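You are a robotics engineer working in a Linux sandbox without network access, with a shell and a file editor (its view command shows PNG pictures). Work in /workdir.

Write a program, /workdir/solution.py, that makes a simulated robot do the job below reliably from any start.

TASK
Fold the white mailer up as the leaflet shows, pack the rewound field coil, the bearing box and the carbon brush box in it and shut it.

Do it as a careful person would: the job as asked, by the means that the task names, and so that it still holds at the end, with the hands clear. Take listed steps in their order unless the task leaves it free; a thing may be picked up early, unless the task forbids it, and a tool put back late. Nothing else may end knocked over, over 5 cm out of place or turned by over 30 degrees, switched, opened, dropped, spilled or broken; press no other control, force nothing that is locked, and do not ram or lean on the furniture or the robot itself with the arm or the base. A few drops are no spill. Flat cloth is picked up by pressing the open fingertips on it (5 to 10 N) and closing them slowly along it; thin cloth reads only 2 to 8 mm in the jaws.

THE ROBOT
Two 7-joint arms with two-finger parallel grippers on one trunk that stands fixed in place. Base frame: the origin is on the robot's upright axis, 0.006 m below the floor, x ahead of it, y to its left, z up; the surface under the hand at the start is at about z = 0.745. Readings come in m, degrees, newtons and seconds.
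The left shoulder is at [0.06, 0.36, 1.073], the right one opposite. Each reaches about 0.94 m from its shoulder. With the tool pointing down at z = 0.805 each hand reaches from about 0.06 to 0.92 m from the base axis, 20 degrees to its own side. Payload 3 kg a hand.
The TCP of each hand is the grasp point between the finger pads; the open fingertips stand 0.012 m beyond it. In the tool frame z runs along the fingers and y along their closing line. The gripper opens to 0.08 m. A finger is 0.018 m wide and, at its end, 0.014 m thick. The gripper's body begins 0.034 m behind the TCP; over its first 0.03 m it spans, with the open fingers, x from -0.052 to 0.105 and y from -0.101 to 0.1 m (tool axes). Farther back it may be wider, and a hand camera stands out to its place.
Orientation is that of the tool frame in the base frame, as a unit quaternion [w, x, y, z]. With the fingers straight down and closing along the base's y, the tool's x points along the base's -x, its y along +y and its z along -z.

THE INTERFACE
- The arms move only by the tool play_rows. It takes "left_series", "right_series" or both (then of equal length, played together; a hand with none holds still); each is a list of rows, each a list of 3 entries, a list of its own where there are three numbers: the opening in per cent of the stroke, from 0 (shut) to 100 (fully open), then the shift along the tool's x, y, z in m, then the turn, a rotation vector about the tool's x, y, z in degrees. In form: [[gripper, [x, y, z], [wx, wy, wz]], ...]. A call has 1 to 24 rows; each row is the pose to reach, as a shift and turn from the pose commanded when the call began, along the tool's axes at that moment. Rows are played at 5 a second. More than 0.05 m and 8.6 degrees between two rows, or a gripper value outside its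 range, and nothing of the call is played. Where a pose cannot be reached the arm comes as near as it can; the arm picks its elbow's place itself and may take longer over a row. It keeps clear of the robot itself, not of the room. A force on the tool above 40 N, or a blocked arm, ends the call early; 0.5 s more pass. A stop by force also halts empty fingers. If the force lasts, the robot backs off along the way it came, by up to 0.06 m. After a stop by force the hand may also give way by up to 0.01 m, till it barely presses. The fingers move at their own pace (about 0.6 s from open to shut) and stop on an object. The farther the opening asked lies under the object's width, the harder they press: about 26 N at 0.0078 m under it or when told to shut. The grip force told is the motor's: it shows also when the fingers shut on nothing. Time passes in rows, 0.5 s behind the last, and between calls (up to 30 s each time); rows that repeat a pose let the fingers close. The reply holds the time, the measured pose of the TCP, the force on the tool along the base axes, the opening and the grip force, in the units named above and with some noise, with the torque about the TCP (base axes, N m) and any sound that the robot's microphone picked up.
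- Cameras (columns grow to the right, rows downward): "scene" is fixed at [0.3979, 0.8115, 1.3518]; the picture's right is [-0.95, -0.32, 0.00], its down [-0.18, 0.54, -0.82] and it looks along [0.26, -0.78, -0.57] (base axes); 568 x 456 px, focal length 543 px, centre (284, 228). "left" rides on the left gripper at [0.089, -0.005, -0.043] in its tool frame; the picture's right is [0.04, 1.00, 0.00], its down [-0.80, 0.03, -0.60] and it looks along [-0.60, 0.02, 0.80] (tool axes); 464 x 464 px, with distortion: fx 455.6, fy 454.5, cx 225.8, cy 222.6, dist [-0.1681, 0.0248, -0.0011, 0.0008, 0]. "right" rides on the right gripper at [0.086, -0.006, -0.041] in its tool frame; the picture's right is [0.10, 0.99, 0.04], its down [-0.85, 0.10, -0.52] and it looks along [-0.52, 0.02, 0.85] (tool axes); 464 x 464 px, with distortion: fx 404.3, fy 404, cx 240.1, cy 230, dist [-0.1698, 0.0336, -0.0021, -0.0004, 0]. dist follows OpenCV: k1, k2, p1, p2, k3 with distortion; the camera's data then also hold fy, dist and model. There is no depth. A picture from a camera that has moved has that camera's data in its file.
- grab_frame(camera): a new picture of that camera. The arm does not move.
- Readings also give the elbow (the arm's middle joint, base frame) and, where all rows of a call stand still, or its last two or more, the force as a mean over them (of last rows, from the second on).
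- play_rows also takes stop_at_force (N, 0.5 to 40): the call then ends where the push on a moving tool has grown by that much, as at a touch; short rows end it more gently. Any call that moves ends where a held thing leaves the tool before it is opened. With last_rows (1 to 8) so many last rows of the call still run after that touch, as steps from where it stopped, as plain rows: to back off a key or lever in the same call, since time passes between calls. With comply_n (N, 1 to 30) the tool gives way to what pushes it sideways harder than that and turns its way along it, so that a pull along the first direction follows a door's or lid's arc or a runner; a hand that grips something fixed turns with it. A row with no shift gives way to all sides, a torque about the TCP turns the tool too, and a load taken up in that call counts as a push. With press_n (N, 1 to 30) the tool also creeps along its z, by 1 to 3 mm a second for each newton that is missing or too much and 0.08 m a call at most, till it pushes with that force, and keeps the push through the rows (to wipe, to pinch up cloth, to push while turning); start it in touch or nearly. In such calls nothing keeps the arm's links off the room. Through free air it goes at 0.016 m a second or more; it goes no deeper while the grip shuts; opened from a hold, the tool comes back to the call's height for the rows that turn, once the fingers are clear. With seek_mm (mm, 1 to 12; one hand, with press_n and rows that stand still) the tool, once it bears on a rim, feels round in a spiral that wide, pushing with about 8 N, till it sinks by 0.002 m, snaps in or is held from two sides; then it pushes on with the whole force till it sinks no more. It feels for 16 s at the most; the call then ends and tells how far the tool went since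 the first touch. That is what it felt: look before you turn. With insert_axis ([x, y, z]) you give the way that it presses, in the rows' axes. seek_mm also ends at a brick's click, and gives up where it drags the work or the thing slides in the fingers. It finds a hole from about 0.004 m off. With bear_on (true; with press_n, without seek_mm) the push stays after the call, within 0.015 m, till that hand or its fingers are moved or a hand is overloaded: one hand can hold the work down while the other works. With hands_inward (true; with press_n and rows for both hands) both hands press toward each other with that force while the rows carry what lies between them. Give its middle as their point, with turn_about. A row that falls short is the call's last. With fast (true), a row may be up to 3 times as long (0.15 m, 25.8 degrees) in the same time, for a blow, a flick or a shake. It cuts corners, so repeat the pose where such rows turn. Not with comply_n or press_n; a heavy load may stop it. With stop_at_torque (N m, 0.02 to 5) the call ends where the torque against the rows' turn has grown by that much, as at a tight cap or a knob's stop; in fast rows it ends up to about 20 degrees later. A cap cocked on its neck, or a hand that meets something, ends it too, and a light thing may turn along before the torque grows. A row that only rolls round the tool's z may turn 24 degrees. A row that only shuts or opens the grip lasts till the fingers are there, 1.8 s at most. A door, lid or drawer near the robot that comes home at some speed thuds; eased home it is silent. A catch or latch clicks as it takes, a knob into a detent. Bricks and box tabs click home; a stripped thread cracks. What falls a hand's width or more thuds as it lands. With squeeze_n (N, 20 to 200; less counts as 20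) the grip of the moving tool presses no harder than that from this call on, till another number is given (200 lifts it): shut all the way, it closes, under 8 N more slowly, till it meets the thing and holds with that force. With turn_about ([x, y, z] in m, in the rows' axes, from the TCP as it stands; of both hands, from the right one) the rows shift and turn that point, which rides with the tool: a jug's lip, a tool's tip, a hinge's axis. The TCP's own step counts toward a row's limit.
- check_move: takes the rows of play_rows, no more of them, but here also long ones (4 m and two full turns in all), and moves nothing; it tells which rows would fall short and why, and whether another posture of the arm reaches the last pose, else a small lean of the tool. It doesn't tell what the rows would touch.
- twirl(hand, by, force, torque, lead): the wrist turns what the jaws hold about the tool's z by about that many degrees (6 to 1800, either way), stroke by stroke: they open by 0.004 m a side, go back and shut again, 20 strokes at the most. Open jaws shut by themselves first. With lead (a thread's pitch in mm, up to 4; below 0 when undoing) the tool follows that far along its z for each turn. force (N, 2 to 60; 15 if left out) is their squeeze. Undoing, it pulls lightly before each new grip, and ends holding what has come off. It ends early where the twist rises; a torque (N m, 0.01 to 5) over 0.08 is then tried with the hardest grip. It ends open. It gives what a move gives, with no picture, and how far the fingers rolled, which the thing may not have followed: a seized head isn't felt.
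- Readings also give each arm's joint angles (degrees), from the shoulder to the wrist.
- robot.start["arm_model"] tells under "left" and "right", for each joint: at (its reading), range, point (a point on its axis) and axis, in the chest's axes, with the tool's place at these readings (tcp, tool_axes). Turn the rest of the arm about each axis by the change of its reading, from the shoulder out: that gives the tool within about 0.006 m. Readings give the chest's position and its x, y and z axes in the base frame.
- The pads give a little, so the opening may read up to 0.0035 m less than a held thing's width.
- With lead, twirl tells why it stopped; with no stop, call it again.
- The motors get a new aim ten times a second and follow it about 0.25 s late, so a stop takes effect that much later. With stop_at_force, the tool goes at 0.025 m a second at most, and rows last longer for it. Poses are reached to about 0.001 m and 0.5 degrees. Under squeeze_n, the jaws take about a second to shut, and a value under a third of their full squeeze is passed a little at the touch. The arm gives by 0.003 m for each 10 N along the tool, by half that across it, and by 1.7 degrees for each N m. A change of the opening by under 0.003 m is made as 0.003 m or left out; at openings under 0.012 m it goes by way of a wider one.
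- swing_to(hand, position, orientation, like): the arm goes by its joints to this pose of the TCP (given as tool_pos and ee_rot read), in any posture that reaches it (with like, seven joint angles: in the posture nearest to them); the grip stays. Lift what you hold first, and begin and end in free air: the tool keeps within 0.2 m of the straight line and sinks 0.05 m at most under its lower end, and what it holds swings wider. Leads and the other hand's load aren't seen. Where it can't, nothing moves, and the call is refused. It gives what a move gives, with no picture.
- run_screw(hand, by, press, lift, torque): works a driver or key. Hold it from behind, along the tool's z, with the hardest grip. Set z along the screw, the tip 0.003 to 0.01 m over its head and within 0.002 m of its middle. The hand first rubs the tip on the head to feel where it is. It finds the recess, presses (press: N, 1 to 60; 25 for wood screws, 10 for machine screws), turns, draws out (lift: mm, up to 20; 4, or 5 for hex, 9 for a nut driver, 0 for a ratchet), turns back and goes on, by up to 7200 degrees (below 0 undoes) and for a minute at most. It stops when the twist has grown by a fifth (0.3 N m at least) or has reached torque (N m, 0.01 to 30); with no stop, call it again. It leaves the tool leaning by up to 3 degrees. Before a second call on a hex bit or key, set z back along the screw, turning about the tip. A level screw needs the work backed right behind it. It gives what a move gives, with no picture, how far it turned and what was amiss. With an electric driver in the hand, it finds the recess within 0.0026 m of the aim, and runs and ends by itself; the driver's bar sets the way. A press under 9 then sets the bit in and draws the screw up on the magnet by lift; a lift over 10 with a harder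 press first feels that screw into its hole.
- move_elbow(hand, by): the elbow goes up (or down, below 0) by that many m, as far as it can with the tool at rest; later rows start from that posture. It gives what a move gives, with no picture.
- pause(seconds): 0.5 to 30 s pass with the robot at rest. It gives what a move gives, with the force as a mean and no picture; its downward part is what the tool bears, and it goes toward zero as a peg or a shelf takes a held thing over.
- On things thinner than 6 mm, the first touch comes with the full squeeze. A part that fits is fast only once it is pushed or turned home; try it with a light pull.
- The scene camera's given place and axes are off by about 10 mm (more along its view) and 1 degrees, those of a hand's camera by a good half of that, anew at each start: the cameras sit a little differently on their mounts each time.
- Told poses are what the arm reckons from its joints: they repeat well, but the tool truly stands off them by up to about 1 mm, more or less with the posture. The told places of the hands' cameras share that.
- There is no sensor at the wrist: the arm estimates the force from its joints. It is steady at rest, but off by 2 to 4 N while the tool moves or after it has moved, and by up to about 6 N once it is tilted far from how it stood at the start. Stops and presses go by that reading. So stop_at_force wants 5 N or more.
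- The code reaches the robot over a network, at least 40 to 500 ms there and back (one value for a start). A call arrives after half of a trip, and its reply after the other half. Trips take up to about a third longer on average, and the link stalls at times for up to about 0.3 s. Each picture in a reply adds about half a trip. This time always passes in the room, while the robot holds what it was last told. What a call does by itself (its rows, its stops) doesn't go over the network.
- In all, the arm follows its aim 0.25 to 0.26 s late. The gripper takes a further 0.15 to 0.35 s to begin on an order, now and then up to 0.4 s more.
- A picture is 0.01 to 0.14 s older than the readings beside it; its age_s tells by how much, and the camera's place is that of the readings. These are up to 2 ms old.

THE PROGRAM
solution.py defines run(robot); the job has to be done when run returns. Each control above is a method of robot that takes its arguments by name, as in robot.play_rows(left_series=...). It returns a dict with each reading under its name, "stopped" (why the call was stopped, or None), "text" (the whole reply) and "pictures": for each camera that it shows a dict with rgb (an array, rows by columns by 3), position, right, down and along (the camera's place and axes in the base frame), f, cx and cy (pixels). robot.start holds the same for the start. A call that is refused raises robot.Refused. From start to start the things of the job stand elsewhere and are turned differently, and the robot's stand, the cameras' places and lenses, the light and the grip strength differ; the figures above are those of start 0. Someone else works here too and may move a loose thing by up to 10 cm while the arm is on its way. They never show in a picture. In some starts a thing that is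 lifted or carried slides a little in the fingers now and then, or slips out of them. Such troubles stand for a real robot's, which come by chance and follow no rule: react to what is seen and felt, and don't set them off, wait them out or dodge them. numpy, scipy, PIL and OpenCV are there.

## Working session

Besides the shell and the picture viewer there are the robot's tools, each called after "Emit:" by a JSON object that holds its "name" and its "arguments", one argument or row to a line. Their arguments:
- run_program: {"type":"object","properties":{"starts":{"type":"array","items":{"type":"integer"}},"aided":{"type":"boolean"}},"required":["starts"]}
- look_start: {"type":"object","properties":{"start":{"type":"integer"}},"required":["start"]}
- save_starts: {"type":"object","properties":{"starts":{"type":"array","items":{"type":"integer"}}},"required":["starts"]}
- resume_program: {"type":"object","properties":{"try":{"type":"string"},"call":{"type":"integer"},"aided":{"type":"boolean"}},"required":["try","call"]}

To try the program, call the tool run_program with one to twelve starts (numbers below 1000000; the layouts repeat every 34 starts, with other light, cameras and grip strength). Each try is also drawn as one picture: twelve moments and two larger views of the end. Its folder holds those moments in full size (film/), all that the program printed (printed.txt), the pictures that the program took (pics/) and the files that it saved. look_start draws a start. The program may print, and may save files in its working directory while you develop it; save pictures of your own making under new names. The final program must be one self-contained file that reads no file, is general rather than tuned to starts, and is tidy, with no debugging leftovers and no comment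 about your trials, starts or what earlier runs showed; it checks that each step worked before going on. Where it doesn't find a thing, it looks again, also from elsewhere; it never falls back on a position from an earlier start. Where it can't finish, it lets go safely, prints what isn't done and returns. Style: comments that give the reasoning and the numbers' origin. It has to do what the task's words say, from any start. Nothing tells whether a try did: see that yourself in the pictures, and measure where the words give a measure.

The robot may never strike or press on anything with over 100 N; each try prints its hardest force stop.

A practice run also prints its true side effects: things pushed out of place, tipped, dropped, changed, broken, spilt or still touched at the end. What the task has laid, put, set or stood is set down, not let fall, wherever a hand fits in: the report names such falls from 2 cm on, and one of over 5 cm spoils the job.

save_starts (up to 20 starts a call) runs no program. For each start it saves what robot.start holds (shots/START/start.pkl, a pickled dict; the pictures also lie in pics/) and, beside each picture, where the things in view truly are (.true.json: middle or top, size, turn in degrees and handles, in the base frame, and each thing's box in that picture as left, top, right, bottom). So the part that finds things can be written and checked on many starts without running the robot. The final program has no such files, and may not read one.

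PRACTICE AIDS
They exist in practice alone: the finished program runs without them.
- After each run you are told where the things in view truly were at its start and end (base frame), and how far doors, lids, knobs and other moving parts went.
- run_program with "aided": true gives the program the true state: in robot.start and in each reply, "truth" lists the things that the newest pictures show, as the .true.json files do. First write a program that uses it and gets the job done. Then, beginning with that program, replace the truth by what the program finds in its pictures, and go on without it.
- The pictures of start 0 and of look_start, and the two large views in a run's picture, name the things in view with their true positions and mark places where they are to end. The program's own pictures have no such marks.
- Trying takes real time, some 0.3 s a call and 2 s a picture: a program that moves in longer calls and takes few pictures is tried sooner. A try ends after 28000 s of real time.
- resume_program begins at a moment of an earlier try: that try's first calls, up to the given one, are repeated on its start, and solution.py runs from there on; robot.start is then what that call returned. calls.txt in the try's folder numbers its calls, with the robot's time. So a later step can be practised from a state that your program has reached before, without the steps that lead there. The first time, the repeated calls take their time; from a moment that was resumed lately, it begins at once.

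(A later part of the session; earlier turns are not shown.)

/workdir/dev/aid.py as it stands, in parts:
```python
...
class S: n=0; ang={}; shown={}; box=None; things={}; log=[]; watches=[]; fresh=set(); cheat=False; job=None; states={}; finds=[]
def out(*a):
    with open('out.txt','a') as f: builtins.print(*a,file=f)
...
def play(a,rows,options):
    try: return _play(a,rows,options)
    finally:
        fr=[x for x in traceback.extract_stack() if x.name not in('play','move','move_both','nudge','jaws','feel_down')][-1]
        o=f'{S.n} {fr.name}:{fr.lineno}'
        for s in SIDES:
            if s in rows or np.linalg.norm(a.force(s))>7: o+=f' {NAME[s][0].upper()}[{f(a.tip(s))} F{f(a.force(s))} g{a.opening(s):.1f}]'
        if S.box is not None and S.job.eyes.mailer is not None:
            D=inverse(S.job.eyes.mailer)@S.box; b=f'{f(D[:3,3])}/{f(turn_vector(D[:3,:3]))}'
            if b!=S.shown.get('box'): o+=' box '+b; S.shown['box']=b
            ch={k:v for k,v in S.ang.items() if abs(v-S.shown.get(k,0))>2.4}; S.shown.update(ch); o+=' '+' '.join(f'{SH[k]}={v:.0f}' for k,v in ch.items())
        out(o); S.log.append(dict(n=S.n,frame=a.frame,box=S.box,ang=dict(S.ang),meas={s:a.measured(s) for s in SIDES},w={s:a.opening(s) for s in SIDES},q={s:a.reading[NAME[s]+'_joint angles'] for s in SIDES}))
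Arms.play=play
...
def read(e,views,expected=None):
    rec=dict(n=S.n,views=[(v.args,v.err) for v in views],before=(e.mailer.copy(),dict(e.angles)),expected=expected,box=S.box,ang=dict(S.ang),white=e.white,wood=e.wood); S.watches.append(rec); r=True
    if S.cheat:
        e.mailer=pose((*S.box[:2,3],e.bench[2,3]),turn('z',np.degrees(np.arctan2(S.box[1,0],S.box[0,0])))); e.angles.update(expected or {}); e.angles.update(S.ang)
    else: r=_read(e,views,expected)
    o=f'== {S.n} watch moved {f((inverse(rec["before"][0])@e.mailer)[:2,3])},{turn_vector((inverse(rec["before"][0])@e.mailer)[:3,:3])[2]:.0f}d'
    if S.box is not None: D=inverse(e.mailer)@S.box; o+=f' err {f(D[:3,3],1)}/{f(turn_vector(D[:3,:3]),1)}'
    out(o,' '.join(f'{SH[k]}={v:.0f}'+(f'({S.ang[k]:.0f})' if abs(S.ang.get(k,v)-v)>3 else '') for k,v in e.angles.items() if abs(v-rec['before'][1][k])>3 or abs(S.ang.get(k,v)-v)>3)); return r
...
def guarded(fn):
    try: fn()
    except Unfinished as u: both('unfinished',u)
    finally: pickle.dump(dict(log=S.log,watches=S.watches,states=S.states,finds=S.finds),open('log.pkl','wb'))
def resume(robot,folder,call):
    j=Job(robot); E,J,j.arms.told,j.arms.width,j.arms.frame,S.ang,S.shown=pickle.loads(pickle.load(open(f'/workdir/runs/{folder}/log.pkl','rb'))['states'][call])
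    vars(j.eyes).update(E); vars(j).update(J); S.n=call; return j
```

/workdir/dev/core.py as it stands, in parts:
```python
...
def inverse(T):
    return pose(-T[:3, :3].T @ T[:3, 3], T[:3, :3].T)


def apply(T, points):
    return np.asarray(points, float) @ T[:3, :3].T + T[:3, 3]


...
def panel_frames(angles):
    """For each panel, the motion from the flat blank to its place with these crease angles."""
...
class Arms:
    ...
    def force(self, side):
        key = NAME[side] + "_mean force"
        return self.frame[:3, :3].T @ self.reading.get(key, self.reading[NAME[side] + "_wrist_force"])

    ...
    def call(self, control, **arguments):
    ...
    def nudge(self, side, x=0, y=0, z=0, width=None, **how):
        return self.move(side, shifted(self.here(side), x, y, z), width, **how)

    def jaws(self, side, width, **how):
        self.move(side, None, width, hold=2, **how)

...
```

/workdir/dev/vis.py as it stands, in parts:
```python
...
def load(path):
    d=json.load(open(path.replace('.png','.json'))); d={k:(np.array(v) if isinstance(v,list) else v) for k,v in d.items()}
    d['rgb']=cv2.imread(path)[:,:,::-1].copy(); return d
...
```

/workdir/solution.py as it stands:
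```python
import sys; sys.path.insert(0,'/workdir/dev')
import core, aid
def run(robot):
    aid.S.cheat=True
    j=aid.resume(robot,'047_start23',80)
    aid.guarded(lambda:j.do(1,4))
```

```bash
cd /workdir && ./lf
```

```text
/workdir/runs/049_start23/
81 fold_front:779 L[-55,-147,103 F1,0,-1 g0.0] R[46,24,99 F0,2,-1 g80.0] box 0,0,0/0,0,0 
82 press_down:748 R[45,24,15 F-1,1,0 g80.0] 
83 press_down:749 R[45,24,9 F3,-6,26 g79.8] 
84 fold_front:781 L[-56,-147,12 F1,0,1 g0.0] R[45,24,9 F3,-5,26 g79.8] 
85 fold_front:782 L[-55,-135,-17 F2,0,0 g0.0] R[45,24,9 F2,-5,25 g79.8] 
86 fold_front:784 L[-56,-127,-3 F0,-4,-4 g0.0] R[45,25,9 F1,-2,26 g79.8] box 0,1,0/0,0,-1 F=12
87 fold_front:785 L[-47,-36,39 F2,-2,5 g0.0] R[45,25,9 F0,-2,26 g79.8] F=134
88 fold_front:786 L[-49,-120,94 F1,0,-1 g0.0] R[45,25,9 F1,-2,26 g79.8] F=68
89 fold_front:787 R[45,23,71 F-2,1,-1 g80.0] 
   ~ 92 left 94,-51,-51,150,-37,68,-1 > 43,-32,-6,152,1,56,-33 0.0,-0.4,-0.3
== 93 watch moved 0,1,-1d err 0.0,0.0,0.3/0.0,0.0,0.0 F=68
95 fold_back:799 R[205,157,150 F-2,2,-3 g80.0] box 48,-30,0/0,0,-2 
96 pinch_front_wall:761 L[-56,-61,40 F2,-1,1 g69.7] box 49,-30,0/0,0,-3 
97 pinch_front_wall:762 L[-56,-61,42 F-1,-1,3 g2.8] box 48,-31,0/0,0,-2 F=90
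98 fold_back:802 L[-65,-61,87 F2,-1,0 g2.8] box 0,0,57/-5,-16,-1 li=3 lt=4 F=85
99 fold_back:803 R[114,156,70 F-1,2,-2 g80.0] box 0,0,57/-5,-17,-1 
100 fold_back:805 L[-55,-61,42 F-1,-2,5 g2.8] R[115,151,145 F-1,2,-5 g80.0] box -1,-3,24/23,0,0 lt=1 B=3 F=113 rw=3
101 fold_back:807 R[114,168,111 F-1,3,-3 g3.0] box -1,-3,25/24,0,0 rw=-0
102 fold_back:809 L[-56,-62,41 F-3,-4,6 g2.8] R[115,62,134 F0,4,-3 g3.0] box 0,-1,2/1,0,-1 B=84 L=5 F=92
103 fold_back:811 R[115,63,131 F2,3,2 g3.0] box -1,-1,0/0,0,-1 
104 fold_back:812 L[-56,-61,41 F-1,0,0 g49.5] box -1,-2,0/0,0,-1 F=70
105 fold_back:813 L[-206,-62,80 F0,-2,0 g79.6] box -1,-3,0/0,0,0 
106 press_down:748 L[-201,0,13 F1,0,0 g79.6] 
107 press_down:749 L[-201,0,6 F1,-4,19 g79.8] box -2,-4,0/0,0,0 li=0
108 fold_back:815 L[-201,0,6 F1,-3,19 g79.8] R[115,-35,92 F-1,-3,5 g3.0] box -1,-3,1/0,0,0 lo=-3 B=133
109 fold_back:816 L[-201,0,6 F1,-4,20 g79.8] R[114,117,118 F-1,0,-4 g3.0] lo=0 B=63 L=1
110 fold_back:817 L[-201,0,6 F1,-4,20 g79.8] R[115,117,118 F-2,1,-3 g60.5] box -2,-3,0/0,0,0 
111 fold_back:818 L[-201,0,60 F-1,-1,-1 g79.6] R[163,133,149 F-1,2,-3 g60.5] 
== 115 watch moved -2,-3,-0d err 0.0,0.0,0.3/0.0,0.0,0.0 B=61
116 press_down:748 L[-201,0,13 F0,-1,1 g79.6] box 0,0,0/0,0,0 
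117 press_down:749 L[-201,0,6 F1,-5,20 g79.4] 
119 fold_ear:838 L[-201,0,6 F1,-5,19 g79.4] R[132,103,20 F0,2,-3 g0.0] 
120 fold_ear:839 L[-201,0,6 F1,-5,19 g79.4] R[71,47,48 F2,1,-3 g0.0] B=49 rbe=128
121 fold_ear:840 L[-201,0,6 F1,-5,19 g79.4] R[176,54,95 F-1,1,-2 g0.0] rbe=66
122 fold_ear:838 L[-203,1,6 F-4,-3,19 g79.6] R[131,-99,25 F1,1,-1 g0.0] box -2,2,0/0,0,0 F=67 rfe=6
123 fold_ear:839 L[-203,1,6 F-5,-3,19 g79.6] R[71,-43,46 F0,1,-1 g0.0] box -2,3,0/0,0,1 F=65 rfe=132
124 fold_ear:840 L[-203,1,6 F-4,-2,18 g79.6] R[177,-49,93 F0,2,-3 g0.0] rfe=70
== 128 watch moved -2,3,1d err 0.0,0.0,0.3/0.0,0.0,0.0 F=64 B=49 rfe=70 rbe=65
129 press_down:748 R[199,0,12 F1,1,-1 g79.6] box 0,0,0/0,0,0 
130 press_down:749 R[199,0,6 F0,-3,21 g79.6] 
132 fold_ear:838 L[-135,105,11 F-2,0,0 g0.0] R[199,0,6 F-1,-3,21 g79.6] lbe=3
133 fold_ear:839 L[-72,59,49 F-1,0,0 g0.0] R[199,0,6 F0,-3,21 g79.6] box 0,0,2/0,1,0 lbe=143 B=53
134 fold_ear:840 L[-179,63,96 F0,0,-2 g0.0] R[199,0,6 F1,-2,20 g79.6] box 0,0,0/0,0,0 lbe=74
135 fold_ear:838 L[-134,-100,22 F-3,-1,0 g0.0] R[199,0,6 F-1,-2,21 g79.6] lfe=6
136 fold_ear:839 L[-72,-46,47 F0,0,0 g0.0] R[199,0,6 F0,-3,21 g79.6] lfe=135 F=58
137 fold_ear:840 L[-179,-52,94 F0,0,-1 g0.0] R[199,0,6 F1,-2,21 g79.6] lfe=70
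== 141 watch moved 0,-1,0d err 0.0,0.0,0.3/0.0,0.0,0.0 F=57 lfe=70 lbe=74
```

```bash
cd /workdir && python3 - <<'E'
p='dev/aid.py'; s=open(p).read()
s=s.replace("""            if s in rows or np.linalg.norm(a.force(s))>7: o+=""","""            if s in rows or np.linalg.norm(a.force(s)-S.shown.get(('F',s),0))>5: S.shown['F',s]=a.force(s); o+=""")
s=s.replace("o=f'{S.n} {fr.name}:{fr.lineno}'","o=f'{S.n} {fr.name}:{fr.lineno%100}'")
open(p,'w').write(s)
E
./res 049_start23 141 5 9; tail -3 runs/049_start23/calls.txt | cut -c1-150
```

```text
139 296.9 s play_rows
140 297.0 s grab_frame
141 297.1 s grab_frame
```

Emit:
{"name": "resume_program", "arguments": {
  "try": "049_start23",
  "call": 141,
  "aided": true
}}

```text
start 23: the program ran to its end; ended at 392 s after 47 calls; force stops 0; side effects: none; picture: runs/050_start23/film.png
truly, at the start (base frame, m): white mailer middle [0.564, 0.174, 0.751], turned 113.0 degrees; rewound field coil middle [0.597, -0.23, 0.758], turned -149.0 degrees; white mailer inside top [0.56, 0.173, 0.752], turned 113.0 degrees; carbon brush box middle [0.38, -0.117, 0.758], turned -14.0 degrees; white mailer left lid wing middle [0.435, 0.001, 0.751], turned to -0.0 degrees (shut 90.0, open 0.0); white mailer left back ear middle [0.526, 0.026, 0.751], turned to -0.0 degrees (shut 90.0, open 0.0); white mailer left inner wall middle [0.641, -0.01, 0.751], turned to -0.0 degrees (shut 90.0, open 0.0); white mailer left wall top middle [0.627, 0.022, 0.751], turned to -0.0 degrees (shut 90.0, open 0.0); white mailer left outer wall middle [0.614, 0.054, 0.751], turned to -0.0 degrees (shut 90.0, open 0.0); white mailer right wall top middle [0.5, 0.326, 0.751], turned to -0.0 degrees (shut 90.0, open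 0.0); white mailer right front ear middle [0.601, 0.323, 0.751], turned to -0.0 degrees (shut 90.0, open 0.0); white mailer right outer wall middle [0.514, 0.294, 0.751], turned to -0.0 degrees (shut 90.0, open 0.0); white mailer right inner wall middle [0.487, 0.358, 0.751], turned to -0.0 degrees (shut 90.0, open 0.0); white mailer lid middle [0.394, 0.103, 0.751], turned to -0.0 degrees (shut 90.0, open 0.0); white mailer back wall middle [0.478, 0.138, 0.751], turned to -0.0 degrees (shut 90.0, open 0.0); white mailer tuck flap middle [0.313, 0.069, 0.751], turned to 0.0 degrees (shut 90.0, open 0.0)
truly, at the end (base frame, m): white mailer middle [0.411, 0.002, 0.751], turned -88.0 degrees; rewound field coil middle [0.608, -0.332, 0.758], turned 179.0 degrees; white mailer inside top [0.415, 0.002, 0.752], turned -88.0 degrees; bearing box middle [0.393, 0.496, 0.757], turned 56.0 degrees; carbon brush box middle [0.41, -0.413, 0.758], turned 0.0 degrees; white mailer right lid wing middle [0.531, -0.105, 0.862], turned to -1.4 degrees (shut 90.0, open 0.0); white mailer left lid wing middle [0.524, 0.116, 0.862], turned to 1.3 degrees (shut 90.0, open 0.0); white mailer tuck flap middle [0.566, 0.007, 0.94], turned to 0.0 degrees (shut 90.0, open 0.0); white mailer right inner wall middle [0.415, -0.109, 0.819], turned to 64.5 degrees (shut 90.0, open 0.0); white mailer right wall top middle [0.416, -0.137, 0.803], turned to 40.2 degrees (shut 90.0, open 0.0); white mailer right front ear middle [0.366, -0.104, 0.788], turned to 70.5 degrees (shut 90.0, open 0.0); white mailer left front ear middle [0.358, 0.108, 0.787], turned to 61.0 degrees (shut 90.0, open 0.0); white mailer lid middle [0.527, 0.005, 0.861], turned to -0.5 degrees (shut 90.0, open 0.0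); white mailer right back ear middle [0.466, -0.102, 0.789], turned to 68.7 degrees (shut 90.0, open 0.0); white mailer left back ear middle [0.46, 0.11, 0.789], turned to 64.5 degrees (shut 90.0, open 0.0); white mailer right outer wall middle [0.415, -0.117, 0.775], turned to 50.1 degrees (shut 90.0, open 0.0)
truly, parts that move: white mailer left lid wing turns from 90 (shut) to 0 (open) degrees: -0 at the start, -0 to 1.3 on the way, 1.3 at the end; white mailer left back ear turns from 90 (shut) to 0 (open) degrees: -0 at the start, -0 to 142.7 on the way, 64.5 at the end; white mailer left inner wall turns from 90 (shut) to 0 (open) degrees: -0 at the start, -0 to 3.8 on the way, 1.2 at the end; white mailer left wall top turns from 90 (shut) to 0 (open) degrees: -0 at the start, -0.1 to 4.3 on the way, 1.2 at the end; white mailer left outer wall turns from 90 (shut) to 0 (open) degrees: -0 at the start, -2.8 to 5.1 on the way, 0.6 at the end; white mailer right wall top turns from 90 (shut) to 0 (open) degrees: -0 at the start, -0.2 to 77.3 on the way, 40.2 at the end; white mailer right front ear turns from 90 (shut) to 0 (open) degrees: -0 at the start, -0 to 132 on the way, 70.5 at the end; white mailer right outer wall turns from 90 (shut) to 0 (open) degrees: -0 at the start, -0 to 92.7 on the way, 50.1 at the end
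lock1, attempt 1: it did not stay folded
unfinished lock1
```

```bash
cd /workdir && ./lf
```

```text
/workdir/runs/050_start23/
142 pinch_front_wall:61 L[-56,-77,36 F0,-1,0 g69.9] box 0,1,0/0,0,-1 
143 pinch_front_wall:62 L[-56,-77,36 F1,-1,-1 g3.0] box -1,2,0/0,0,0 F=65
145 raise_side:64 R[259,1,37 F0,2,-4 g0.0] box 0,2,0/0,0,0 
146 raise_side:65 L[-61,-77,72 F0,0,-2 g3.0] box 2,0,34/-10,-10,-1 lo=5 F=55
147 raise_side:66 R[204,0,32 F0,2,-3 g0.0] box 2,0,35/-10,-10,-1 
148 raise_side:67 L[-56,-77,37 F1,0,1 g3.0] box 0,1,1/0,-1,0 lo=1 F=65 ri=6 rt=6 ro=15
149 raise_side:70 R[103,0,94 F3,1,0 g0.0] box -1,1,0/0,0,0 ro=92 rbe=93 rfe=94
150 crease_first_side:22 R[254,1,77 F-1,1,-2 g0.0] box 0,2,0/0,0,0 ri=1 rt=1 ro=43 rbe=66 rfe=70
151 crease_first_side:23 L[-56,-77,37 F1,-1,-1 g59.8] 
152 crease_first_side:24 L[-55,-77,97 F1,-2,-1 g59.8] 
== 155 watch moved 0,1,0d err 0.0,0.0,0.3/0.0,0.0,0.0 F=65 ro=43
157 lock_first_side:31 L[-97,8,84 F0,1,0 g79.8] R[234,1,67 F0,2,-1 g0.0] box 0,0,0/0,0,0 
158 lock_first_side:35 L[-98,9,74 F-2,-2,8 g79.4] 
159 lock_first_side:36 R[103,0,94 F2,0,0 g0.0] box -1,-1,0/0,0,-1 ri=4 rt=5 ro=93 rbe=94 rfe=95
160 draw_walls_upright:84 L[-98,1,73 F-1,1,4 g79.6] B=59
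161 draw_walls_upright:84 L[-97,2,69 F-1,-1,7 g55.2] B=70 lfe=67 F=68
162 draw_walls_upright:84 L[-97,1,65 F-2,-1,14 g36.8] B=79 F=73
163 draw_walls_upright:84 L[-98,1,60 F-2,-1,13 g18.2] box -1,-1,1/0,0,-1 B=88 F=80 ri=7 rt=9 rbe=90 rfe=90
164 draw_walls_upright:84 L[-98,2,57 F-1,1,12 g8.7] B=92 F=83 rw=-4
165 draw_walls_upright:86 L[-98,2,57 F-1,1,12 g8.7] 
166 roll_side:99 R[123,0,93 F0,0,1 g46.0] box -1,-1,2/0,0,-1 rt=16
167 roll_side:1 R[88,2,28 F-1,1,2 g46.5] box 0,-1,0/0,0,-1 lbe=71 ri=73 rt=77
168 roll_side:3 R[94,2,28 F-2,0,0 g27.1] box 0,0,2/0,0,0 ri=91 ro=90
   ! 169 {'stopped': 'stopped in row 5 (right hand): the held thing left the tool; the commanded pose is now the measured one'}
170 roll_side:3 R[99,2,29 F-3,1,0 g16.3] box 4,0,2/0,0,0 lbe=68 ri=108 rt=69
   ! 171 {'stopped': 'stopped in row 3 (right hand): the held thing left the tool; the commanded pose is now the measured one'}
172 roll_side:3 R[100,2,29 F4,2,4 g12.0] lfe=64 ri=113
173 roll_side:6 R[101,2,24 F4,-1,8 g12.4] box 4,0,0/0,0,0 
174 roll_side:6 R[101,2,24 F5,-2,15 g12.4] 
175 roll_side:6 R[101,2,24 F8,-4,24 g12.4] 
176 roll_side:13 R[100,2,29 F-1,1,0 g46.5] box 4,0,1/0,0,0 ri=97 rt=62
177 roll_side:14 R[100,2,99 F0,0,0 g46.5] box 5,1,4/0,0,0 ri=66 rt=42 ro=50 rfe=82
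178 lock_first_side:39 L[-96,0,87 F0,-2,-2 g10.1] box 5,0,0/0,0,0 lbe=64 B=64 lfe=61 F=69 rbe=69 rfe=70
179 lock_first_side:40 L[-185,0,107 F0,1,-1 g10.1] 
   ~ 184 right 80,-43,-46,149,-29,64,-17 > 27,-30,2,151,7,57,-47 0.2,0.4,0.3
== 184 watch moved 5,-1,0d err 0.0,0.0,0.3/0.0,0.0,0.0 F=69 B=64 lfe=61 lbe=64 rbe=69 ro=50 rt=40 ri=64
## lock1, attempt 1: it did not stay folded
185 let_go:48 L[-169,-29,297 F0,0,-1 g79.8] box 0,0,0/0,0,0 
186 let_go:48 L[-175,-29,367 F0,-1,-1 g79.8] 
187 let_go:48 R[168,-30,298 F0,-1,-1 g80.0] 
188 let_go:48 R[175,-30,368 F1,0,0 g80.0] 
## unfinished lock1
```

```bash
cd /workdir && for r in 028 029 031; do echo == $r; cut -c1-210 runs/${r}_*/out.txt | tail -22; done; cat runs/029_*/solution.py
```

```text
== 028
78 down L[-97,2,52 e2.3 F-4,0,10 g5.8/0] R[90,5,27 e1.6 F2,0,3 g43.6/2] box 8,2,0/0,0,0 B=91 F=86 lbe=57 lfe=49 rbe=90 rfe=90 ri=55 ro=90 rt=91
79 w38 L[-97,2,51 e2.3 F-3,0,10 g5.8/0] R[92,5,27 e0.8 F2,0,2 g38.2/2] box 8,2,0/0,0,0 rt=97
80 w32 L[-97,2,52 e2.5 F-4,0,9 g5.8/0] R[94,5,27 e0.6 F4,0,3 g33.5/1] box 7,2,0/0,0,0 rt=99
   ! 81 {'stopped': 'stopped in row 3 (right hand): the held thing left the tool; the commanded pose is now the measured one'}
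82 w27 L[-98,1,52 e2.4 F-4,0,6 g5.8/0] R[95,6,27 e0.4 F1,-1,4 g27.7/2] box 6,2,0/0,0,0 ri=77 rt=84
83 w23 L[-98,1,52 e2.4 F-4,1,7 g5.8/0] R[98,6,28 e0.9 F2,-1,3 g22.3/2] box 5,2,0/0,0,0 lfe=51 ri=91 rt=77
84 w19 L[-98,1,52 e2.3 F-4,1,8 g5.8/0] R[99,5,28 e0.5 F3,-1,3 g19.8/3] box 5,2,0/0,0,1 ri=98 rt=73
85 w16 L[-97,1,52 e2.2 F-4,0,8 g5.8/0] R[100,6,28 e0.6 F2,-1,3 g16.9/4] box 5,2,0/0,0,1 ri=105 rt=70
86 dz-2 R[100,6,28 e1.9 F3,-2,6 g16.9/5] box 5,2,0/0,0,1 
87 dz-4 R[100,6,27 e3.0 F3,-3,9 g17.3/6] box 5,2,0/0,0,1 
88 dz-6 R[100,6,25 e3.0 F4,-2,10 g17.3/6] box 5,2,0/0,0,1 
89 dz-8 R[100,6,24 e3.6 F5,-2,12 g17.6/6] box 5,2,0/0,0,1 
91 open L[-97,1,52 e2.2 F-4,1,7 g5.8/0] R[100,6,24 e3.4 F3,-3,11 g39.6/0] box 5,2,0/0,0,1 
92 left off L[-96,0,90 e0.9 F-2,-1,1 g6.8/0] R[99,5,24 e3.2 F2,-1,10 g39.6/1] box 6,2,0/0,0,1 B=83 F=83 lfe=53 ri=91
93 right off L[-95,0,90 e1.0 F-2,-1,1 g6.8/0] R[100,5,121 e0.4 F0,1,2 g39.6/0] box 14,-6,0/0,0,-1 B=63 F=67 rbe=70 rfe=69 ri=57 ro=50 rt=47
== 029
   ! 86 {'stopped': 'stopped in row 3 (right hand): the held thing left the tool; the commanded pose is now the measured one'}
87 w12.5 L[-97,1,53 e2.5 F-2,0,6 g6.1/0] R[102,5,30 e1.3 F1,-1,4 g12.2/22] box 5,2,0/0,0,1 B=91 F=86 lbe=58 lfe=52 rbe=90 rfe=90 ri=110 ro=90 rt=70
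88 w9 L[-97,1,52 e2.4 F-1,0,6 g6.5/0] R[103,4,29 e1.3 F-3,-1,4 g12.6/16] box 6,1,0/0,0,0 
89 dz-3 R[103,4,28 e3.1 F-2,-3,10 g12.6/16] box 6,1,0/0,0,0 rt=72
90 dz-6 R[103,4,28 e5.8 F0,-6,17 g12.6/16] box 6,1,0/0,0,0 ri=108
   ! 91 {'heard': 'click, click'}
91 dz-8 R[103,4,27 e6.9 F1,-7,21 g12.6/17] box 6,1,0/0,0,0 ri=101 rt=80
92 dz-10 R[103,5,27 e8.0 F1,-8,24 g12.6/17] box 6,1,0/0,0,0 
93 dz-12 R[103,5,25 e8.4 F1,-7,24 g12.6/16] box 6,1,0/0,0,0 
95 open L[-97,1,52 e2.0 F-3,1,5 g6.1/0] R[103,5,25 e7.9 F0,1,3 g40.3/0] box 6,1,0/0,0,1 
96 left off L[-96,0,90 e0.8 F0,0,-1 g6.8/0] R[103,5,24 e7.8 F-1,1,2 g40.3/0] box 6,1,0/0,0,0 lbe=57
97 right off L[-96,0,90 e0.4 F1,1,0 g6.8/0] R[103,5,116 e0.9 F1,-1,2 g40.3/0] box 6,1,0/0,0,1 
== 031
113 pinched R[50,-63,41 e0.0 F2,0,1 g2.9/26] box -1,0,0/0,0,0 B=89 F=88 lbe=95 lfe=95 rbe=90 rfe=90 ri=100 ro=90 rt=79
115 lifted R[56,-63,76 e0.2 F1,0,0 g2.9/26] box -2,0,46/0,10,0 
[-226.   -0.   87.]
117 lowered L[-205,0,30 e1.1 F-1,-1,1 g0.0/20] R[49,-62,42 e1.7 F-1,0,4 g2.9/26] box -3,1,3/0,1,0 li=6 lo=13
118 o50 L[-160,-10,81 e0.5 F-1,1,0 g0.0/20] R[50,-62,42 e1.3 F1,-1,5 g2.9/27] box -2,1,2/1,1,0 lo=54
119 o75 L[-125,4,99 e14.7 F-24,10,9 g0.0/21] R[55,-62,43 e6.1 F15,-7,10 g4.0/26] box 7,7,12/5,4,-5 F=91 lo=69 lw=-2
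   ! 120 {'stopped': 'stopped in row 4 (left hand): the force on the tool passed its limit at 48 N (the readings are from after the stop); the commanded pose is now the measured one'}
120 o92 L[-119,10,103 e0.0 F-2,-2,0 g1.1/2] R[59,-62,45 e0.0 F3,-1,3 g2.9/26] box 6,4,12/1,6,-2 F=89 li=2 lo=73 lw=2
121 released L[-255,1,88 e2.7 F-1,-1,2 g0.0/0] R[57,-62,44 e1.7 F0,-1,0 g2.9/26] box 5,2,7/0,4,-1 B=87 F=88 lo=42
123 stand L[-104,-1,93 e1.1 F-2,0,2 g0.0/0] R[57,-62,44 e1.9 F1,-2,0 g2.9/26] box 6,2,5/0,3,-1 lo=86
124 opened L[-125,0,92 e0.6 F-1,-1,2 g46.4/0] R[57,-62,44 e1.6 F1,-1,0 g2.9/26] box 7,2,6/0,3,-1 
125 roll L[-83,-1,51 e1.2 F-1,-1,5 g46.4/0] R[57,-62,43 e2.1 F1,-1,-2 g2.9/26] box 10,2,2/0,-1,-1 li=27 lo=90
126 down L[-88,4,27 e1.9 F3,-3,7 g46.8/1] R[57,-62,43 e2.3 F-3,0,-1 g2.9/26] box 9,3,2/-1,-1,-1 lbe=92 lfe=92 li=61
127 w27 L[-89,2,28 e7.0 F15,-5,2 g30.2/7] R[51,-61,44 e7.4 F-15,3,-2 g2.9/26] box 1,2,4/0,1,0 lbe=90 lfe=90 li=67 lo=89
128 w16 L[-95,3,29 e4.9 F12,-4,2 g18.0/6] R[53,-62,43 e5.3 F-11,3,-2 g2.9/26] box 3,2,2/-1,0,0 li=109
129 w12 L[-95,3,30 e5.7 F12,-4,3 g14.0/6] R[53,-61,44 e5.7 F-11,3,-2 g2.9/26] box 3,2,3/-1,1,0 
130 dz-5 L[-95,3,26 e6.4 F11,-4,7 g14.0/5] box 3,2,2/-1,0,0 li=102
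   ! 131 {'heard': 'click, click'}
131 dz-8 L[-95,3,24 e6.9 F11,-4,9 g13.7/5] box 3,2,2/-1,0,0 li=100
134 off L[-100,4,98 e1.4 F-1,2,-1 g40.3/0] R[57,-62,44 e1.5 F1,-1,1 g2.9/26] box 8,2,4/1,1,-1 B=89
import sys; sys.path.insert(0,'/workdir/dev')
from steps import *
def run(robot):
    b=resume(robot,28,85)
    for w,x in ((12.5,102),(9,103)):
        mv(b,1,vdie(1,14,-12,36,x),w,hold=2); b.say(f'w{w}')
    for dz in (-3,-6,-8,-10,-12):
        mv(b,1,vdie(1,14,-12,36,103,dz)); b.say(f'dz{dz}',['right'])
    b.pic('scene')
    mv(b,1,None,40,hold=2); b.say('open'); lift(b,-1,40); b.say('left off'); lift(b,1,100); b.say('right off'); b.pic('right')
```

```bash
cd /workdir && cat > dev/tab.py <<'E'
import pickle,sys,glob
from core import *
d=sorted(glob.glob('/workdir/runs/*/'))[-1] if len(sys.argv)<5 else glob.glob(f'/workdir/runs/{sys.argv[4]}_*/')[0]
s=int(sys.argv[1])
for r in pickle.load(open(d+'log.pkl','rb'))['log']:
    if int(sys.argv[2])<=r['n']<=int(sys.argv[3]):
        a=r['ang']; F=panel_frames(a)['inner',s]; H=inverse(r['box'])@r['meas'][s]; w=r['w'][s]
        m=np.array([s,1]); P=lambda T,p:np.round(apply(T,p)[[0,2]]*m,1)
        print(r['n'],*(f'{a[k,s]:.1f}' for k in('outer','top','inner','front ear','back ear')),f"F{a['front']:.0f} B{a['back']:.0f}",'crease',P(F,(s*168.3,0,1.5)),'tab',P(F,(s*232,0,1.5)),'tips',P(H,(0,s*w/2,12)),P(H,(0,-s*w/2,12)),'palm',P(H,(0,0,-34)),f'w{w:.1f}')
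E
cd dev; python3 tab.py 1 166 177; cd ..; python3 - <<'E'
import pickle
for r in ('029','031'):
    import glob; d=glob.glob(f'/workdir/runs/{r}_*/')[0]; import os; print(os.listdir(d))
E
```

```text
166 90.4 15.8 4.6 90.0 90.0 F83 B92 crease [95.7 71.5] tab [ 73.  131.1] tips [101.   95.4] [146.3  87.3] palm [131.9 136.2] w46.0
167 90.2 77.3 73.1 89.8 89.8 F84 B91 crease [91.1 66.5] tab [59.9 11. ] tips [65.2 23.1] [110.7  32.5] palm [78.6 72.4] w46.5
168 90.1 77.1 91.0 89.6 89.6 F84 B91 crease [91.3 66.5] tab [78.2  4.2] tips [80.6 23.4] [107.2  28.9] palm [84.6 70.8] w27.1
170 89.7 68.6 107.5 89.5 89.6 F84 B91 crease [92.  67.5] tab [87.3  4. ] tips [87.7 25.3] [103.6  28.7] palm [86.1 71.6] w16.3
172 90.4 66.5 113.4 89.9 89.9 F84 B91 crease [91.3 67.7] tab [91.6  4. ] tips [90.3 25.2] [102.1  27.7] palm [86.7 71. ] w12.0
173 90.3 66.8 113.1 89.9 89.9 F84 B91 crease [91.4 67.6] tab [91.6  3.9] tips [91.1 22.7] [103.3  25.2] palm [87.7 68.5] w12.4
174 90.3 66.8 113.1 89.9 89.9 F84 B91 crease [91.4 67.6] tab [91.6  3.9] tips [91.1 22.7] [103.2  25.2] palm [87.5 68.5] w12.4
175 90.4 66.8 113.1 89.9 89.9 F84 B91 crease [91.3 67.6] tab [91.6  3.9] tips [91.1 22.7] [103.2  25.2] palm [87.5 68.5] w12.4
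176 88.8 62.4 96.9 89.4 89.5 F84 B91 crease [93.4 68.3] tab [69.6  9.2] tips [73.5 23.3] [118.9  33.3] palm [86.2 72.7] w46.5
177 50.5 41.5 66.2 82.4 88.2 F84 B92 crease [138.2  57.3] tab [79. 81.] tips [72.1 90.2] [117.5 100.2] palm [ 84.8 139.6] w46.5
['film', 'calls.txt', 'solution.py', 'printed.txt', 'out.txt', 'pics', 'log.pkl', 'film.png']
['film', 'calls.txt', 'solution.py', 'printed.txt', 'out.txt', 'pics', 'log.pkl', 'film.png']
```

```bash
cd /workdir && cat >> dev/aid.py <<'E'
def resume_mid(robot,folder,watch_folder,watch_call,call):
    """resume between watches: job state from an earlier watch, arm aims from the move log"""
    j=resume(robot,watch_folder,watch_call); r=[r for r in pickle.load(open(f'/workdir/runs/{folder}/log.pkl','rb'))['log'] if r['n']==call][-1]
    S.n=call; S.ang=r['ang']; S.box=r['box']; j.arms.frame=r['frame']; j.arms.told=r.get('told',r['meas']); j.arms.width=r.get('width',r['w']); return j
E
sed -i "s/S.log.append(dict(n=S.n,/S.log.append(dict(n=S.n,told=dict(a.told),width=dict(a.width),/" dev/aid.py
cat > solution.py <<'E'
import sys; sys.path.insert(0,'/workdir/dev')
import core, aid
from core import *
def run(robot):
    aid.S.cheat=True
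    j=aid.resume_mid(robot,'050_start23','049_start23',141,175); a=j.arms
    def go():
        for k in range(4):
            a.nudge(1,z=-1.1,hold=2)
            if a.clicked: break
        aid.out(a.reading['text'][-900:])
        a.call('grab_frame',camera='right')
    aid.guarded(go)
E
```

```text
(no output)
```

Emit:
{"name": "resume_program", "arguments": {
  "try": "050_start23",
  "call": 175,
  "aided": true
}}

```text
start 23: the program ran to its end; ended at 376 s after 5 calls; force stops 0; side effects: mb box left front ear is still touched; mb box left back ear is still touched; mb box right side is still touched; mb box right inner is still touched; mb box right roll is still touched; picture: runs/051_start23/film.png
truly, at the start (base frame, m): white mailer middle [0.564, 0.174, 0.751], turned 113.0 degrees; rewound field coil middle [0.597, -0.23, 0.758], turned -149.0 degrees; white mailer inside top [0.56, 0.173, 0.752], turned 113.0 degrees; carbon brush box middle [0.38, -0.117, 0.758], turned -14.0 degrees; white mailer left lid wing middle [0.435, 0.001, 0.751], turned to -0.0 degrees (shut 90.0, open 0.0); white mailer left back ear middle [0.526, 0.026, 0.751], turned to -0.0 degrees (shut 90.0, open 0.0); white mailer left inner wall middle [0.641, -0.01, 0.751], turned to -0.0 degrees (shut 90.0, open 0.0); white mailer left wall top middle [0.627, 0.022, 0.751], turned to -0.0 degrees (shut 90.0, open 0.0); white mailer left outer wall middle [0.614, 0.054, 0.751], turned to -0.0 degrees (shut 90.0, open 0.0); white mailer right wall top middle [0.5, 0.326, 0.751], turned to -0.0 degrees (shut 90.0, open 0.0); white mailer right front ear middle [0.601, 0.323, 0.751], turned to -0.0 degrees (shut 90.0, open 0.0); white mailer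 right outer wall middle [0.514, 0.294, 0.751], turned to -0.0 degrees (shut 90.0, open 0.0); white mailer right inner wall middle [0.487, 0.358, 0.751], turned to -0.0 degrees (shut 90.0, open 0.0); white mailer lid middle [0.394, 0.103, 0.751], turned to -0.0 degrees (shut 90.0, open 0.0); white mailer back wall middle [0.478, 0.138, 0.751], turned to -0.0 degrees (shut 90.0, open 0.0); white mailer tuck flap middle [0.313, 0.069, 0.751], turned to 0.0 degrees (shut 90.0, open 0.0)
truly, at the end (base frame, m): white mailer middle [0.411, 0.003, 0.751], turned -88.0 degrees; rewound field coil middle [0.608, -0.332, 0.758], turned 179.0 degrees; white mailer inside top [0.415, 0.003, 0.752], turned -88.0 degrees; carbon brush box middle [0.41, -0.413, 0.758], turned 0.0 degrees; white mailer right inner wall middle [0.414, -0.088, 0.785], turned to 109.0 degrees (shut 90.0, open 0.0); white mailer right outer wall middle [0.414, -0.095, 0.782], turned to 89.9 degrees (shut 90.0, open 0.0); white mailer right wall top middle [0.414, -0.092, 0.815], turned to 69.4 degrees (shut 90.0, open 0.0); white mailer right back ear middle [0.447, -0.091, 0.78], turned to 89.6 degrees (shut 90.0, open 0.0); white mailer right front ear middle [0.377, -0.093, 0.783], turned to 89.6 degrees (shut 90.0, open 0.0); white mailer left back ear middle [0.444, 0.11, 0.78], turned to 66.4 degrees (shut 90.0, open 0.0); white mailer left front ear middle [0.368, 0.109, 0.783], turned to 63.2 degrees (shut 90.0, open 0.0); white mailer left outer wall middle [0.408, 0.133, 0.751], turned to 0.8 degrees (shut 90.0, open 0.0); white mailer left wall top middle [0.407, 0.168, 0.752], turned to 1.2 degrees (shut 90.0, open 0.0); white mailer left lid wing middle [0.467, 0.115, 0.874], turned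 to 1.3 degrees (shut 90.0, open 0.0); white mailer left inner wall middle [0.406, 0.202, 0.754], turned to 1.3 degrees (shut 90.0, open 0.0); white mailer right lid wing middle [0.474, -0.106, 0.875], turned to -1.4 degrees (shut 90.0, open 0.0)
truly, parts that move: white mailer left lid wing turns from 90 (shut) to 0 (open) degrees: -0 at the start, -0 to 1.3 on the way, 1.3 at the end; white mailer left back ear turns from 90 (shut) to 0 (open) degrees: -0 at the start, -0 to 74.2 on the way, 66.4 at the end; white mailer left inner wall turns from 90 (shut) to 0 (open) degrees: -0 at the start, -0 to 1.9 on the way, 1.3 at the end; white mailer left wall top turns from 90 (shut) to 0 (open) degrees: -0 at the start, -0.1 to 2.3 on the way, 1.2 at the end; white mailer left outer wall turns from 90 (shut) to 0 (open) degrees: -0 at the start, -0 to 5.1 on the way, 0.8 at the end; white mailer right wall top turns from 90 (shut) to 0 (open) degrees: -0 at the start, -0.2 to 77.3 on the way, 69.4 at the end; white mailer right front ear turns from 90 (shut) to 0 (open) degrees: -0 at the start, -0 to 95.7 on the way, 89.6 at the end; white mailer right outer wall turns from 90 (shut) to 0 (open) degrees: -0 at the start, -0 to 92.7 on the way, 89.9 at the end
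```

```bash
cd /workdir && ./lf; cd dev; python3 tab.py 1 166 190
```

```text
/workdir/runs/051_start23/
176 go:9 L[-96,2,56 F1,3,11 g9.7] R[100,2,24 F6,-2,24 g14.7] box 4,1,0/0,0,0 lbe=66 B=91 lfe=63 F=84 ri=110 rt=68 ro=90 rbe=90 rfe=90
177 go:9 R[101,2,24 F6,-2,27 g14.5] 
178 go:9 R[101,2,24 F7,-3,30 g14.5] 
179 go:9 R[101,2,24 F7,-3,32 g14.5] 
time_s: 376.2
left_tool_pos: [0.4084, 0.114, 0.8095]
left_ee_rot: [0.398, 0.587, -0.57, 0.415]
left_wrist_force: [2.6, -0.3, 10.4]
left_mean force: [2.66, -0.26, 10.41]
left_ft_torque: [0.1, 0.25, -0.16]
left_gripper_width: 0.0097
left_gripper_force: 0.0
left_joint angles: [22.8, 23.9, -8.5, 148.2, 104.3, 71.3, 8.9]
left_elbow: [0.252, 0.2931, 1.3291]
right_tool_pos: [0.4135, -0.091, 0.7844]
right_ee_rot: [0.068, -0.008, 0.992, -0.106]
right_wrist_force: [-3.0, -7.6, 32.7]
right_mean force: [-3.12, -7.58, 32.49]
right_ft_torque: [-0.13, 0.31, -0.14]
right_gripper_width: 0.0145
right_gripper_force: 7.8
right_joint angles: [68.3, 22.3, -26.9, 144.8, -14.1, 18.0, 55.5]
right_elbow: [0.1639, -0.1989, 1.3368]
right joints allow a turn about the tool's z of: [120.0, -300.0]
chest position: [-0.0007, -0.0003, 1.0731]
chest axes: [[1.0, 0.0, 0.0006], [0.0, 1.0, 0.0001], [-0.0006, -0.0001, 1.0]]
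176 90.1 68.1 110.0 89.7 89.7 F84 B91 crease [91.6 67.5] tab [89.6  3.9] tips [89.2 21.9] [103.6  25. ] palm [86.6 68. ] w14.7
177 90.0 68.8 109.6 89.6 89.6 F84 B91 crease [91.7 67.5] tab [89.9  3.8] tips [89.4 21.8] [103.6  24.9] palm [86.6 67.9] w14.5
178 89.9 69.3 109.1 89.6 89.6 F84 B91 crease [91.8 67.4] tab [89.9  3.7] tips [89.5 21.7] [103.7  24.8] palm [86.7 67.8] w14.5
179 89.9 69.4 109.0 89.6 89.6 F84 B91 crease [91.7 67.4] tab [89.9  3.7] tips [89.5 21.7] [103.7  24.8] palm [86.7 67.8] w14.5
```

```bash
cd /workdir && cat > solution.py <<'E'
import sys; sys.path.insert(0,'/workdir/dev')
import core, aid
from core import *
def run(robot):
    aid.S.cheat=True
    j=aid.resume_mid(robot,'050_start23','049_start23',141,175); a=j.arms
    a.width={1:12,-1:10}
    def go():
        for k in range(3):
            a.nudge(1,z=-1.2,hold=2)
            if a.clicked: return
        a.call('grab_frame',camera='right')
        a.nudge(1,z=-0.0,hold=2)
        for k in range(3):
            a.nudge(-1,y=-2,z=-1,hold=2)
            if a.clicked: return
        a.call('grab_frame',camera='right')
        a.nudge(1,z=9,hold=2)
        a.jaws(1,6)
        for k in range(3):
            a.nudge(1,z=-3,hold=2)
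            if a.clicked: return
    aid.guarded(go)
    a.call('grab_frame',camera='right');a.call('grab_frame',camera='left')
E
```

```text
(no output)
```

Emit:
{"name": "resume_program", "arguments": {
  "try": "050_start23",
  "call": 175,
  "aided": true
}}

```text
start 23: the program ran to its end; ended at 380 s after 10 calls; force stops 0; side effects: mb box left front ear is still touched; mb box left back ear is still touched; mb box right side is still touched; mb box right roll is still touched; picture: runs/052_start23/film.png
truly, at the start (base frame, m): white mailer middle [0.564, 0.174, 0.751], turned 113.0 degrees; rewound field coil middle [0.597, -0.23, 0.758], turned -149.0 degrees; white mailer inside top [0.56, 0.173, 0.752], turned 113.0 degrees; carbon brush box middle [0.38, -0.117, 0.758], turned -14.0 degrees; white mailer left lid wing middle [0.435, 0.001, 0.751], turned to -0.0 degrees (shut 90.0, open 0.0); white mailer left back ear middle [0.526, 0.026, 0.751], turned to -0.0 degrees (shut 90.0, open 0.0); white mailer left inner wall middle [0.641, -0.01, 0.751], turned to -0.0 degrees (shut 90.0, open 0.0); white mailer left wall top middle [0.627, 0.022, 0.751], turned to -0.0 degrees (shut 90.0, open 0.0); white mailer left outer wall middle [0.614, 0.054, 0.751], turned to -0.0 degrees (shut 90.0, open 0.0); white mailer right wall top middle [0.5, 0.326, 0.751], turned to -0.0 degrees (shut 90.0, open 0.0); white mailer right front ear middle [0.601, 0.323, 0.751], turned to -0.0 degrees (shut 90.0, open 0.0); white mailer right outer wall middle [0.514, 0.294, 0.751], turned to -0.0 degrees (shut 90.0, open 0.0); white mailer right inner wall middle [0.487, 0.358, 0.751], turned to -0.0 degrees (shut 90.0, open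 0.0); white mailer lid middle [0.394, 0.103, 0.751], turned to -0.0 degrees (shut 90.0, open 0.0); white mailer back wall middle [0.478, 0.138, 0.751], turned to -0.0 degrees (shut 90.0, open 0.0); white mailer tuck flap middle [0.313, 0.069, 0.751], turned to 0.0 degrees (shut 90.0, open 0.0)
truly, at the end (base frame, m): white mailer middle [0.41, 0.003, 0.751], turned -88.0 degrees; rewound field coil middle [0.608, -0.332, 0.758], turned 179.0 degrees; white mailer inside top [0.414, 0.004, 0.752], turned -88.0 degrees; white mailer right inner wall middle [0.414, -0.088, 0.783], turned to 93.9 degrees (shut 90.0, open 0.0); white mailer right outer wall middle [0.414, -0.095, 0.782], turned to 90.4 degrees (shut 90.0, open 0.0); white mailer right wall top middle [0.414, -0.091, 0.814], turned to 86.5 degrees (shut 90.0, open 0.0); white mailer right back ear middle [0.447, -0.09, 0.78], turned to 90.0 degrees (shut 90.0, open 0.0); white mailer right front ear middle [0.378, -0.093, 0.783], turned to 90.0 degrees (shut 90.0, open 0.0); white mailer left front ear middle [0.367, 0.111, 0.782], turned to 59.7 degrees (shut 90.0, open 0.0); white mailer left back ear middle [0.443, 0.112, 0.78], turned to 63.3 degrees (shut 90.0, open 0.0); white mailer left outer wall middle [0.406, 0.133, 0.751], turned to 0.8 degrees (shut 90.0, open 0.0); white mailer left lid wing middle [0.465, 0.116, 0.875], turned to 1.3 degrees (shut 90.0, open 0.0); white mailer left inner wall middle [0.403, 0.202, 0.753], turned to 1.2 degrees (shut 90.0, open 0.0); white mailer right lid wing middle [0.475, -0.105, 0.875], turned to -1.4 degrees (shut 90.0, open 0.0); white mailer back wall middle [0.471, 0.006, 0.782], turned to 91.2 degrees (shut 90.0, open 0.0); white mailer front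 wall middle [0.347, 0.001, 0.782], turned to 86.2 degrees (shut 90.0, open 0.0)
truly, parts that move: white mailer left lid wing turns from 90 (shut) to 0 (open) degrees: -0 at the start, -0 to 1.3 on the way, 1.3 at the end; white mailer left back ear turns from 90 (shut) to 0 (open) degrees: -0 at the start, -0 to 66.7 on the way, 63.3 at the end; white mailer left inner wall turns from 90 (shut) to 0 (open) degrees: -0 at the start, -0 to 1.3 on the way, 1.2 at the end; white mailer left wall top turns from 90 (shut) to 0 (open) degrees: -0 at the start, -0 to -0 on the way, -0 at the end; white mailer left outer wall turns from 90 (shut) to 0 (open) degrees: -0 at the start, -0 to 0.8 on the way, 0.8 at the end; white mailer right wall top turns from 90 (shut) to 0 (open) degrees: -0 at the start, -0 to 86.5 on the way, 86.5 at the end; white mailer right front ear turns from 90 (shut) to 0 (open) degrees: -0 at the start, -0 to 90 on the way, 90 at the end; white mailer right outer wall turns from 90 (shut) to 0 (open) degrees: -0 at the start, -0 to 90.4 on the way, 90.4 at the end
```

```bash
cd /workdir && ./lf; cd dev; python3 tab.py 1 166 199; cd ..; ./show c2 -2:
```

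```text
/workdir/runs/052_start23/
176 go:10 L[-96,2,56 F1,3,11 g9.7] R[101,2,24 F9,-5,29 g12.4] box 4,1,0/0,0,-1 lbe=66 B=91 lfe=63 F=84 ri=113 rt=67 ro=90 rbe=90 rfe=90
177 go:10 R[101,2,24 F10,-5,32 g12.4] 
178 go:10 R[101,2,24 F10,-5,34 g13.3] 
180 go:13 R[101,2,24 F9,-5,33 g13.3] ri=110 rt=70
181 go:15 L[-97,2,56 F-2,6,13 g8.5] lbe=64
182 go:15 L[-98,1,55 F-4,9,14 g7.8] box 4,1,0/0,0,0 lfe=60
   ! 183 {'heard': 'click, click'}
183 go:15 L[-99,-1,54 F-5,8,17 g7.4] R[100,2,22 F6,-3,27 g14.3] box 4,0,0/0,0,0 ri=94 rt=86
176 90.3 66.8 113.2 89.9 89.8 F84 B91 crease [91.4 67.6] tab [91.7  3.9] tips [91.2 22.6] [103.3  25.2] palm [87.7 68.4] w12.4
177 90.3 66.9 113.0 89.9 89.8 F84 B91 crease [91.4 67.6] tab [91.6  3.9] tips [91.2 22.6] [103.3  25.1] palm [87.7 68.4] w12.4
178 90.1 68.8 110.9 89.7 89.7 F84 B91 crease [91.5 67.4] tab [91.3  3.7] tips [90.4 22.2] [103.4  24.9] palm [87.4 68.2] w13.3
180 90.0 69.9 109.9 89.6 89.6 F84 B91 crease [91.6 67.3] tab [91.4  3.6] tips [90.6 22. ] [103.6  24.7] palm [87.6 68. ] w13.3
181 89.9 70.5 109.2 89.6 89.6 F85 B91 crease [91.7 67.3] tab [91.3  3.6] tips [90.8 22. ] [103.8  24.7] palm [87.8 68. ] w13.3
182 89.9 70.8 108.9 89.6 89.6 F85 B91 crease [91.7 67.2] tab [91.2  3.5] tips [90.6 22. ] [103.9  24.8] palm [87.7 68. ] w13.6
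183 90.4 86.4 94.0 90.0 90.0 F86 B91 crease [90.8 65.4] tab [91.7  1.7] tips [89.4 20.4] [103.4  23.4] palm [86.4 66.4] w14.3
/workdir/runs/052_start23/ 2
```

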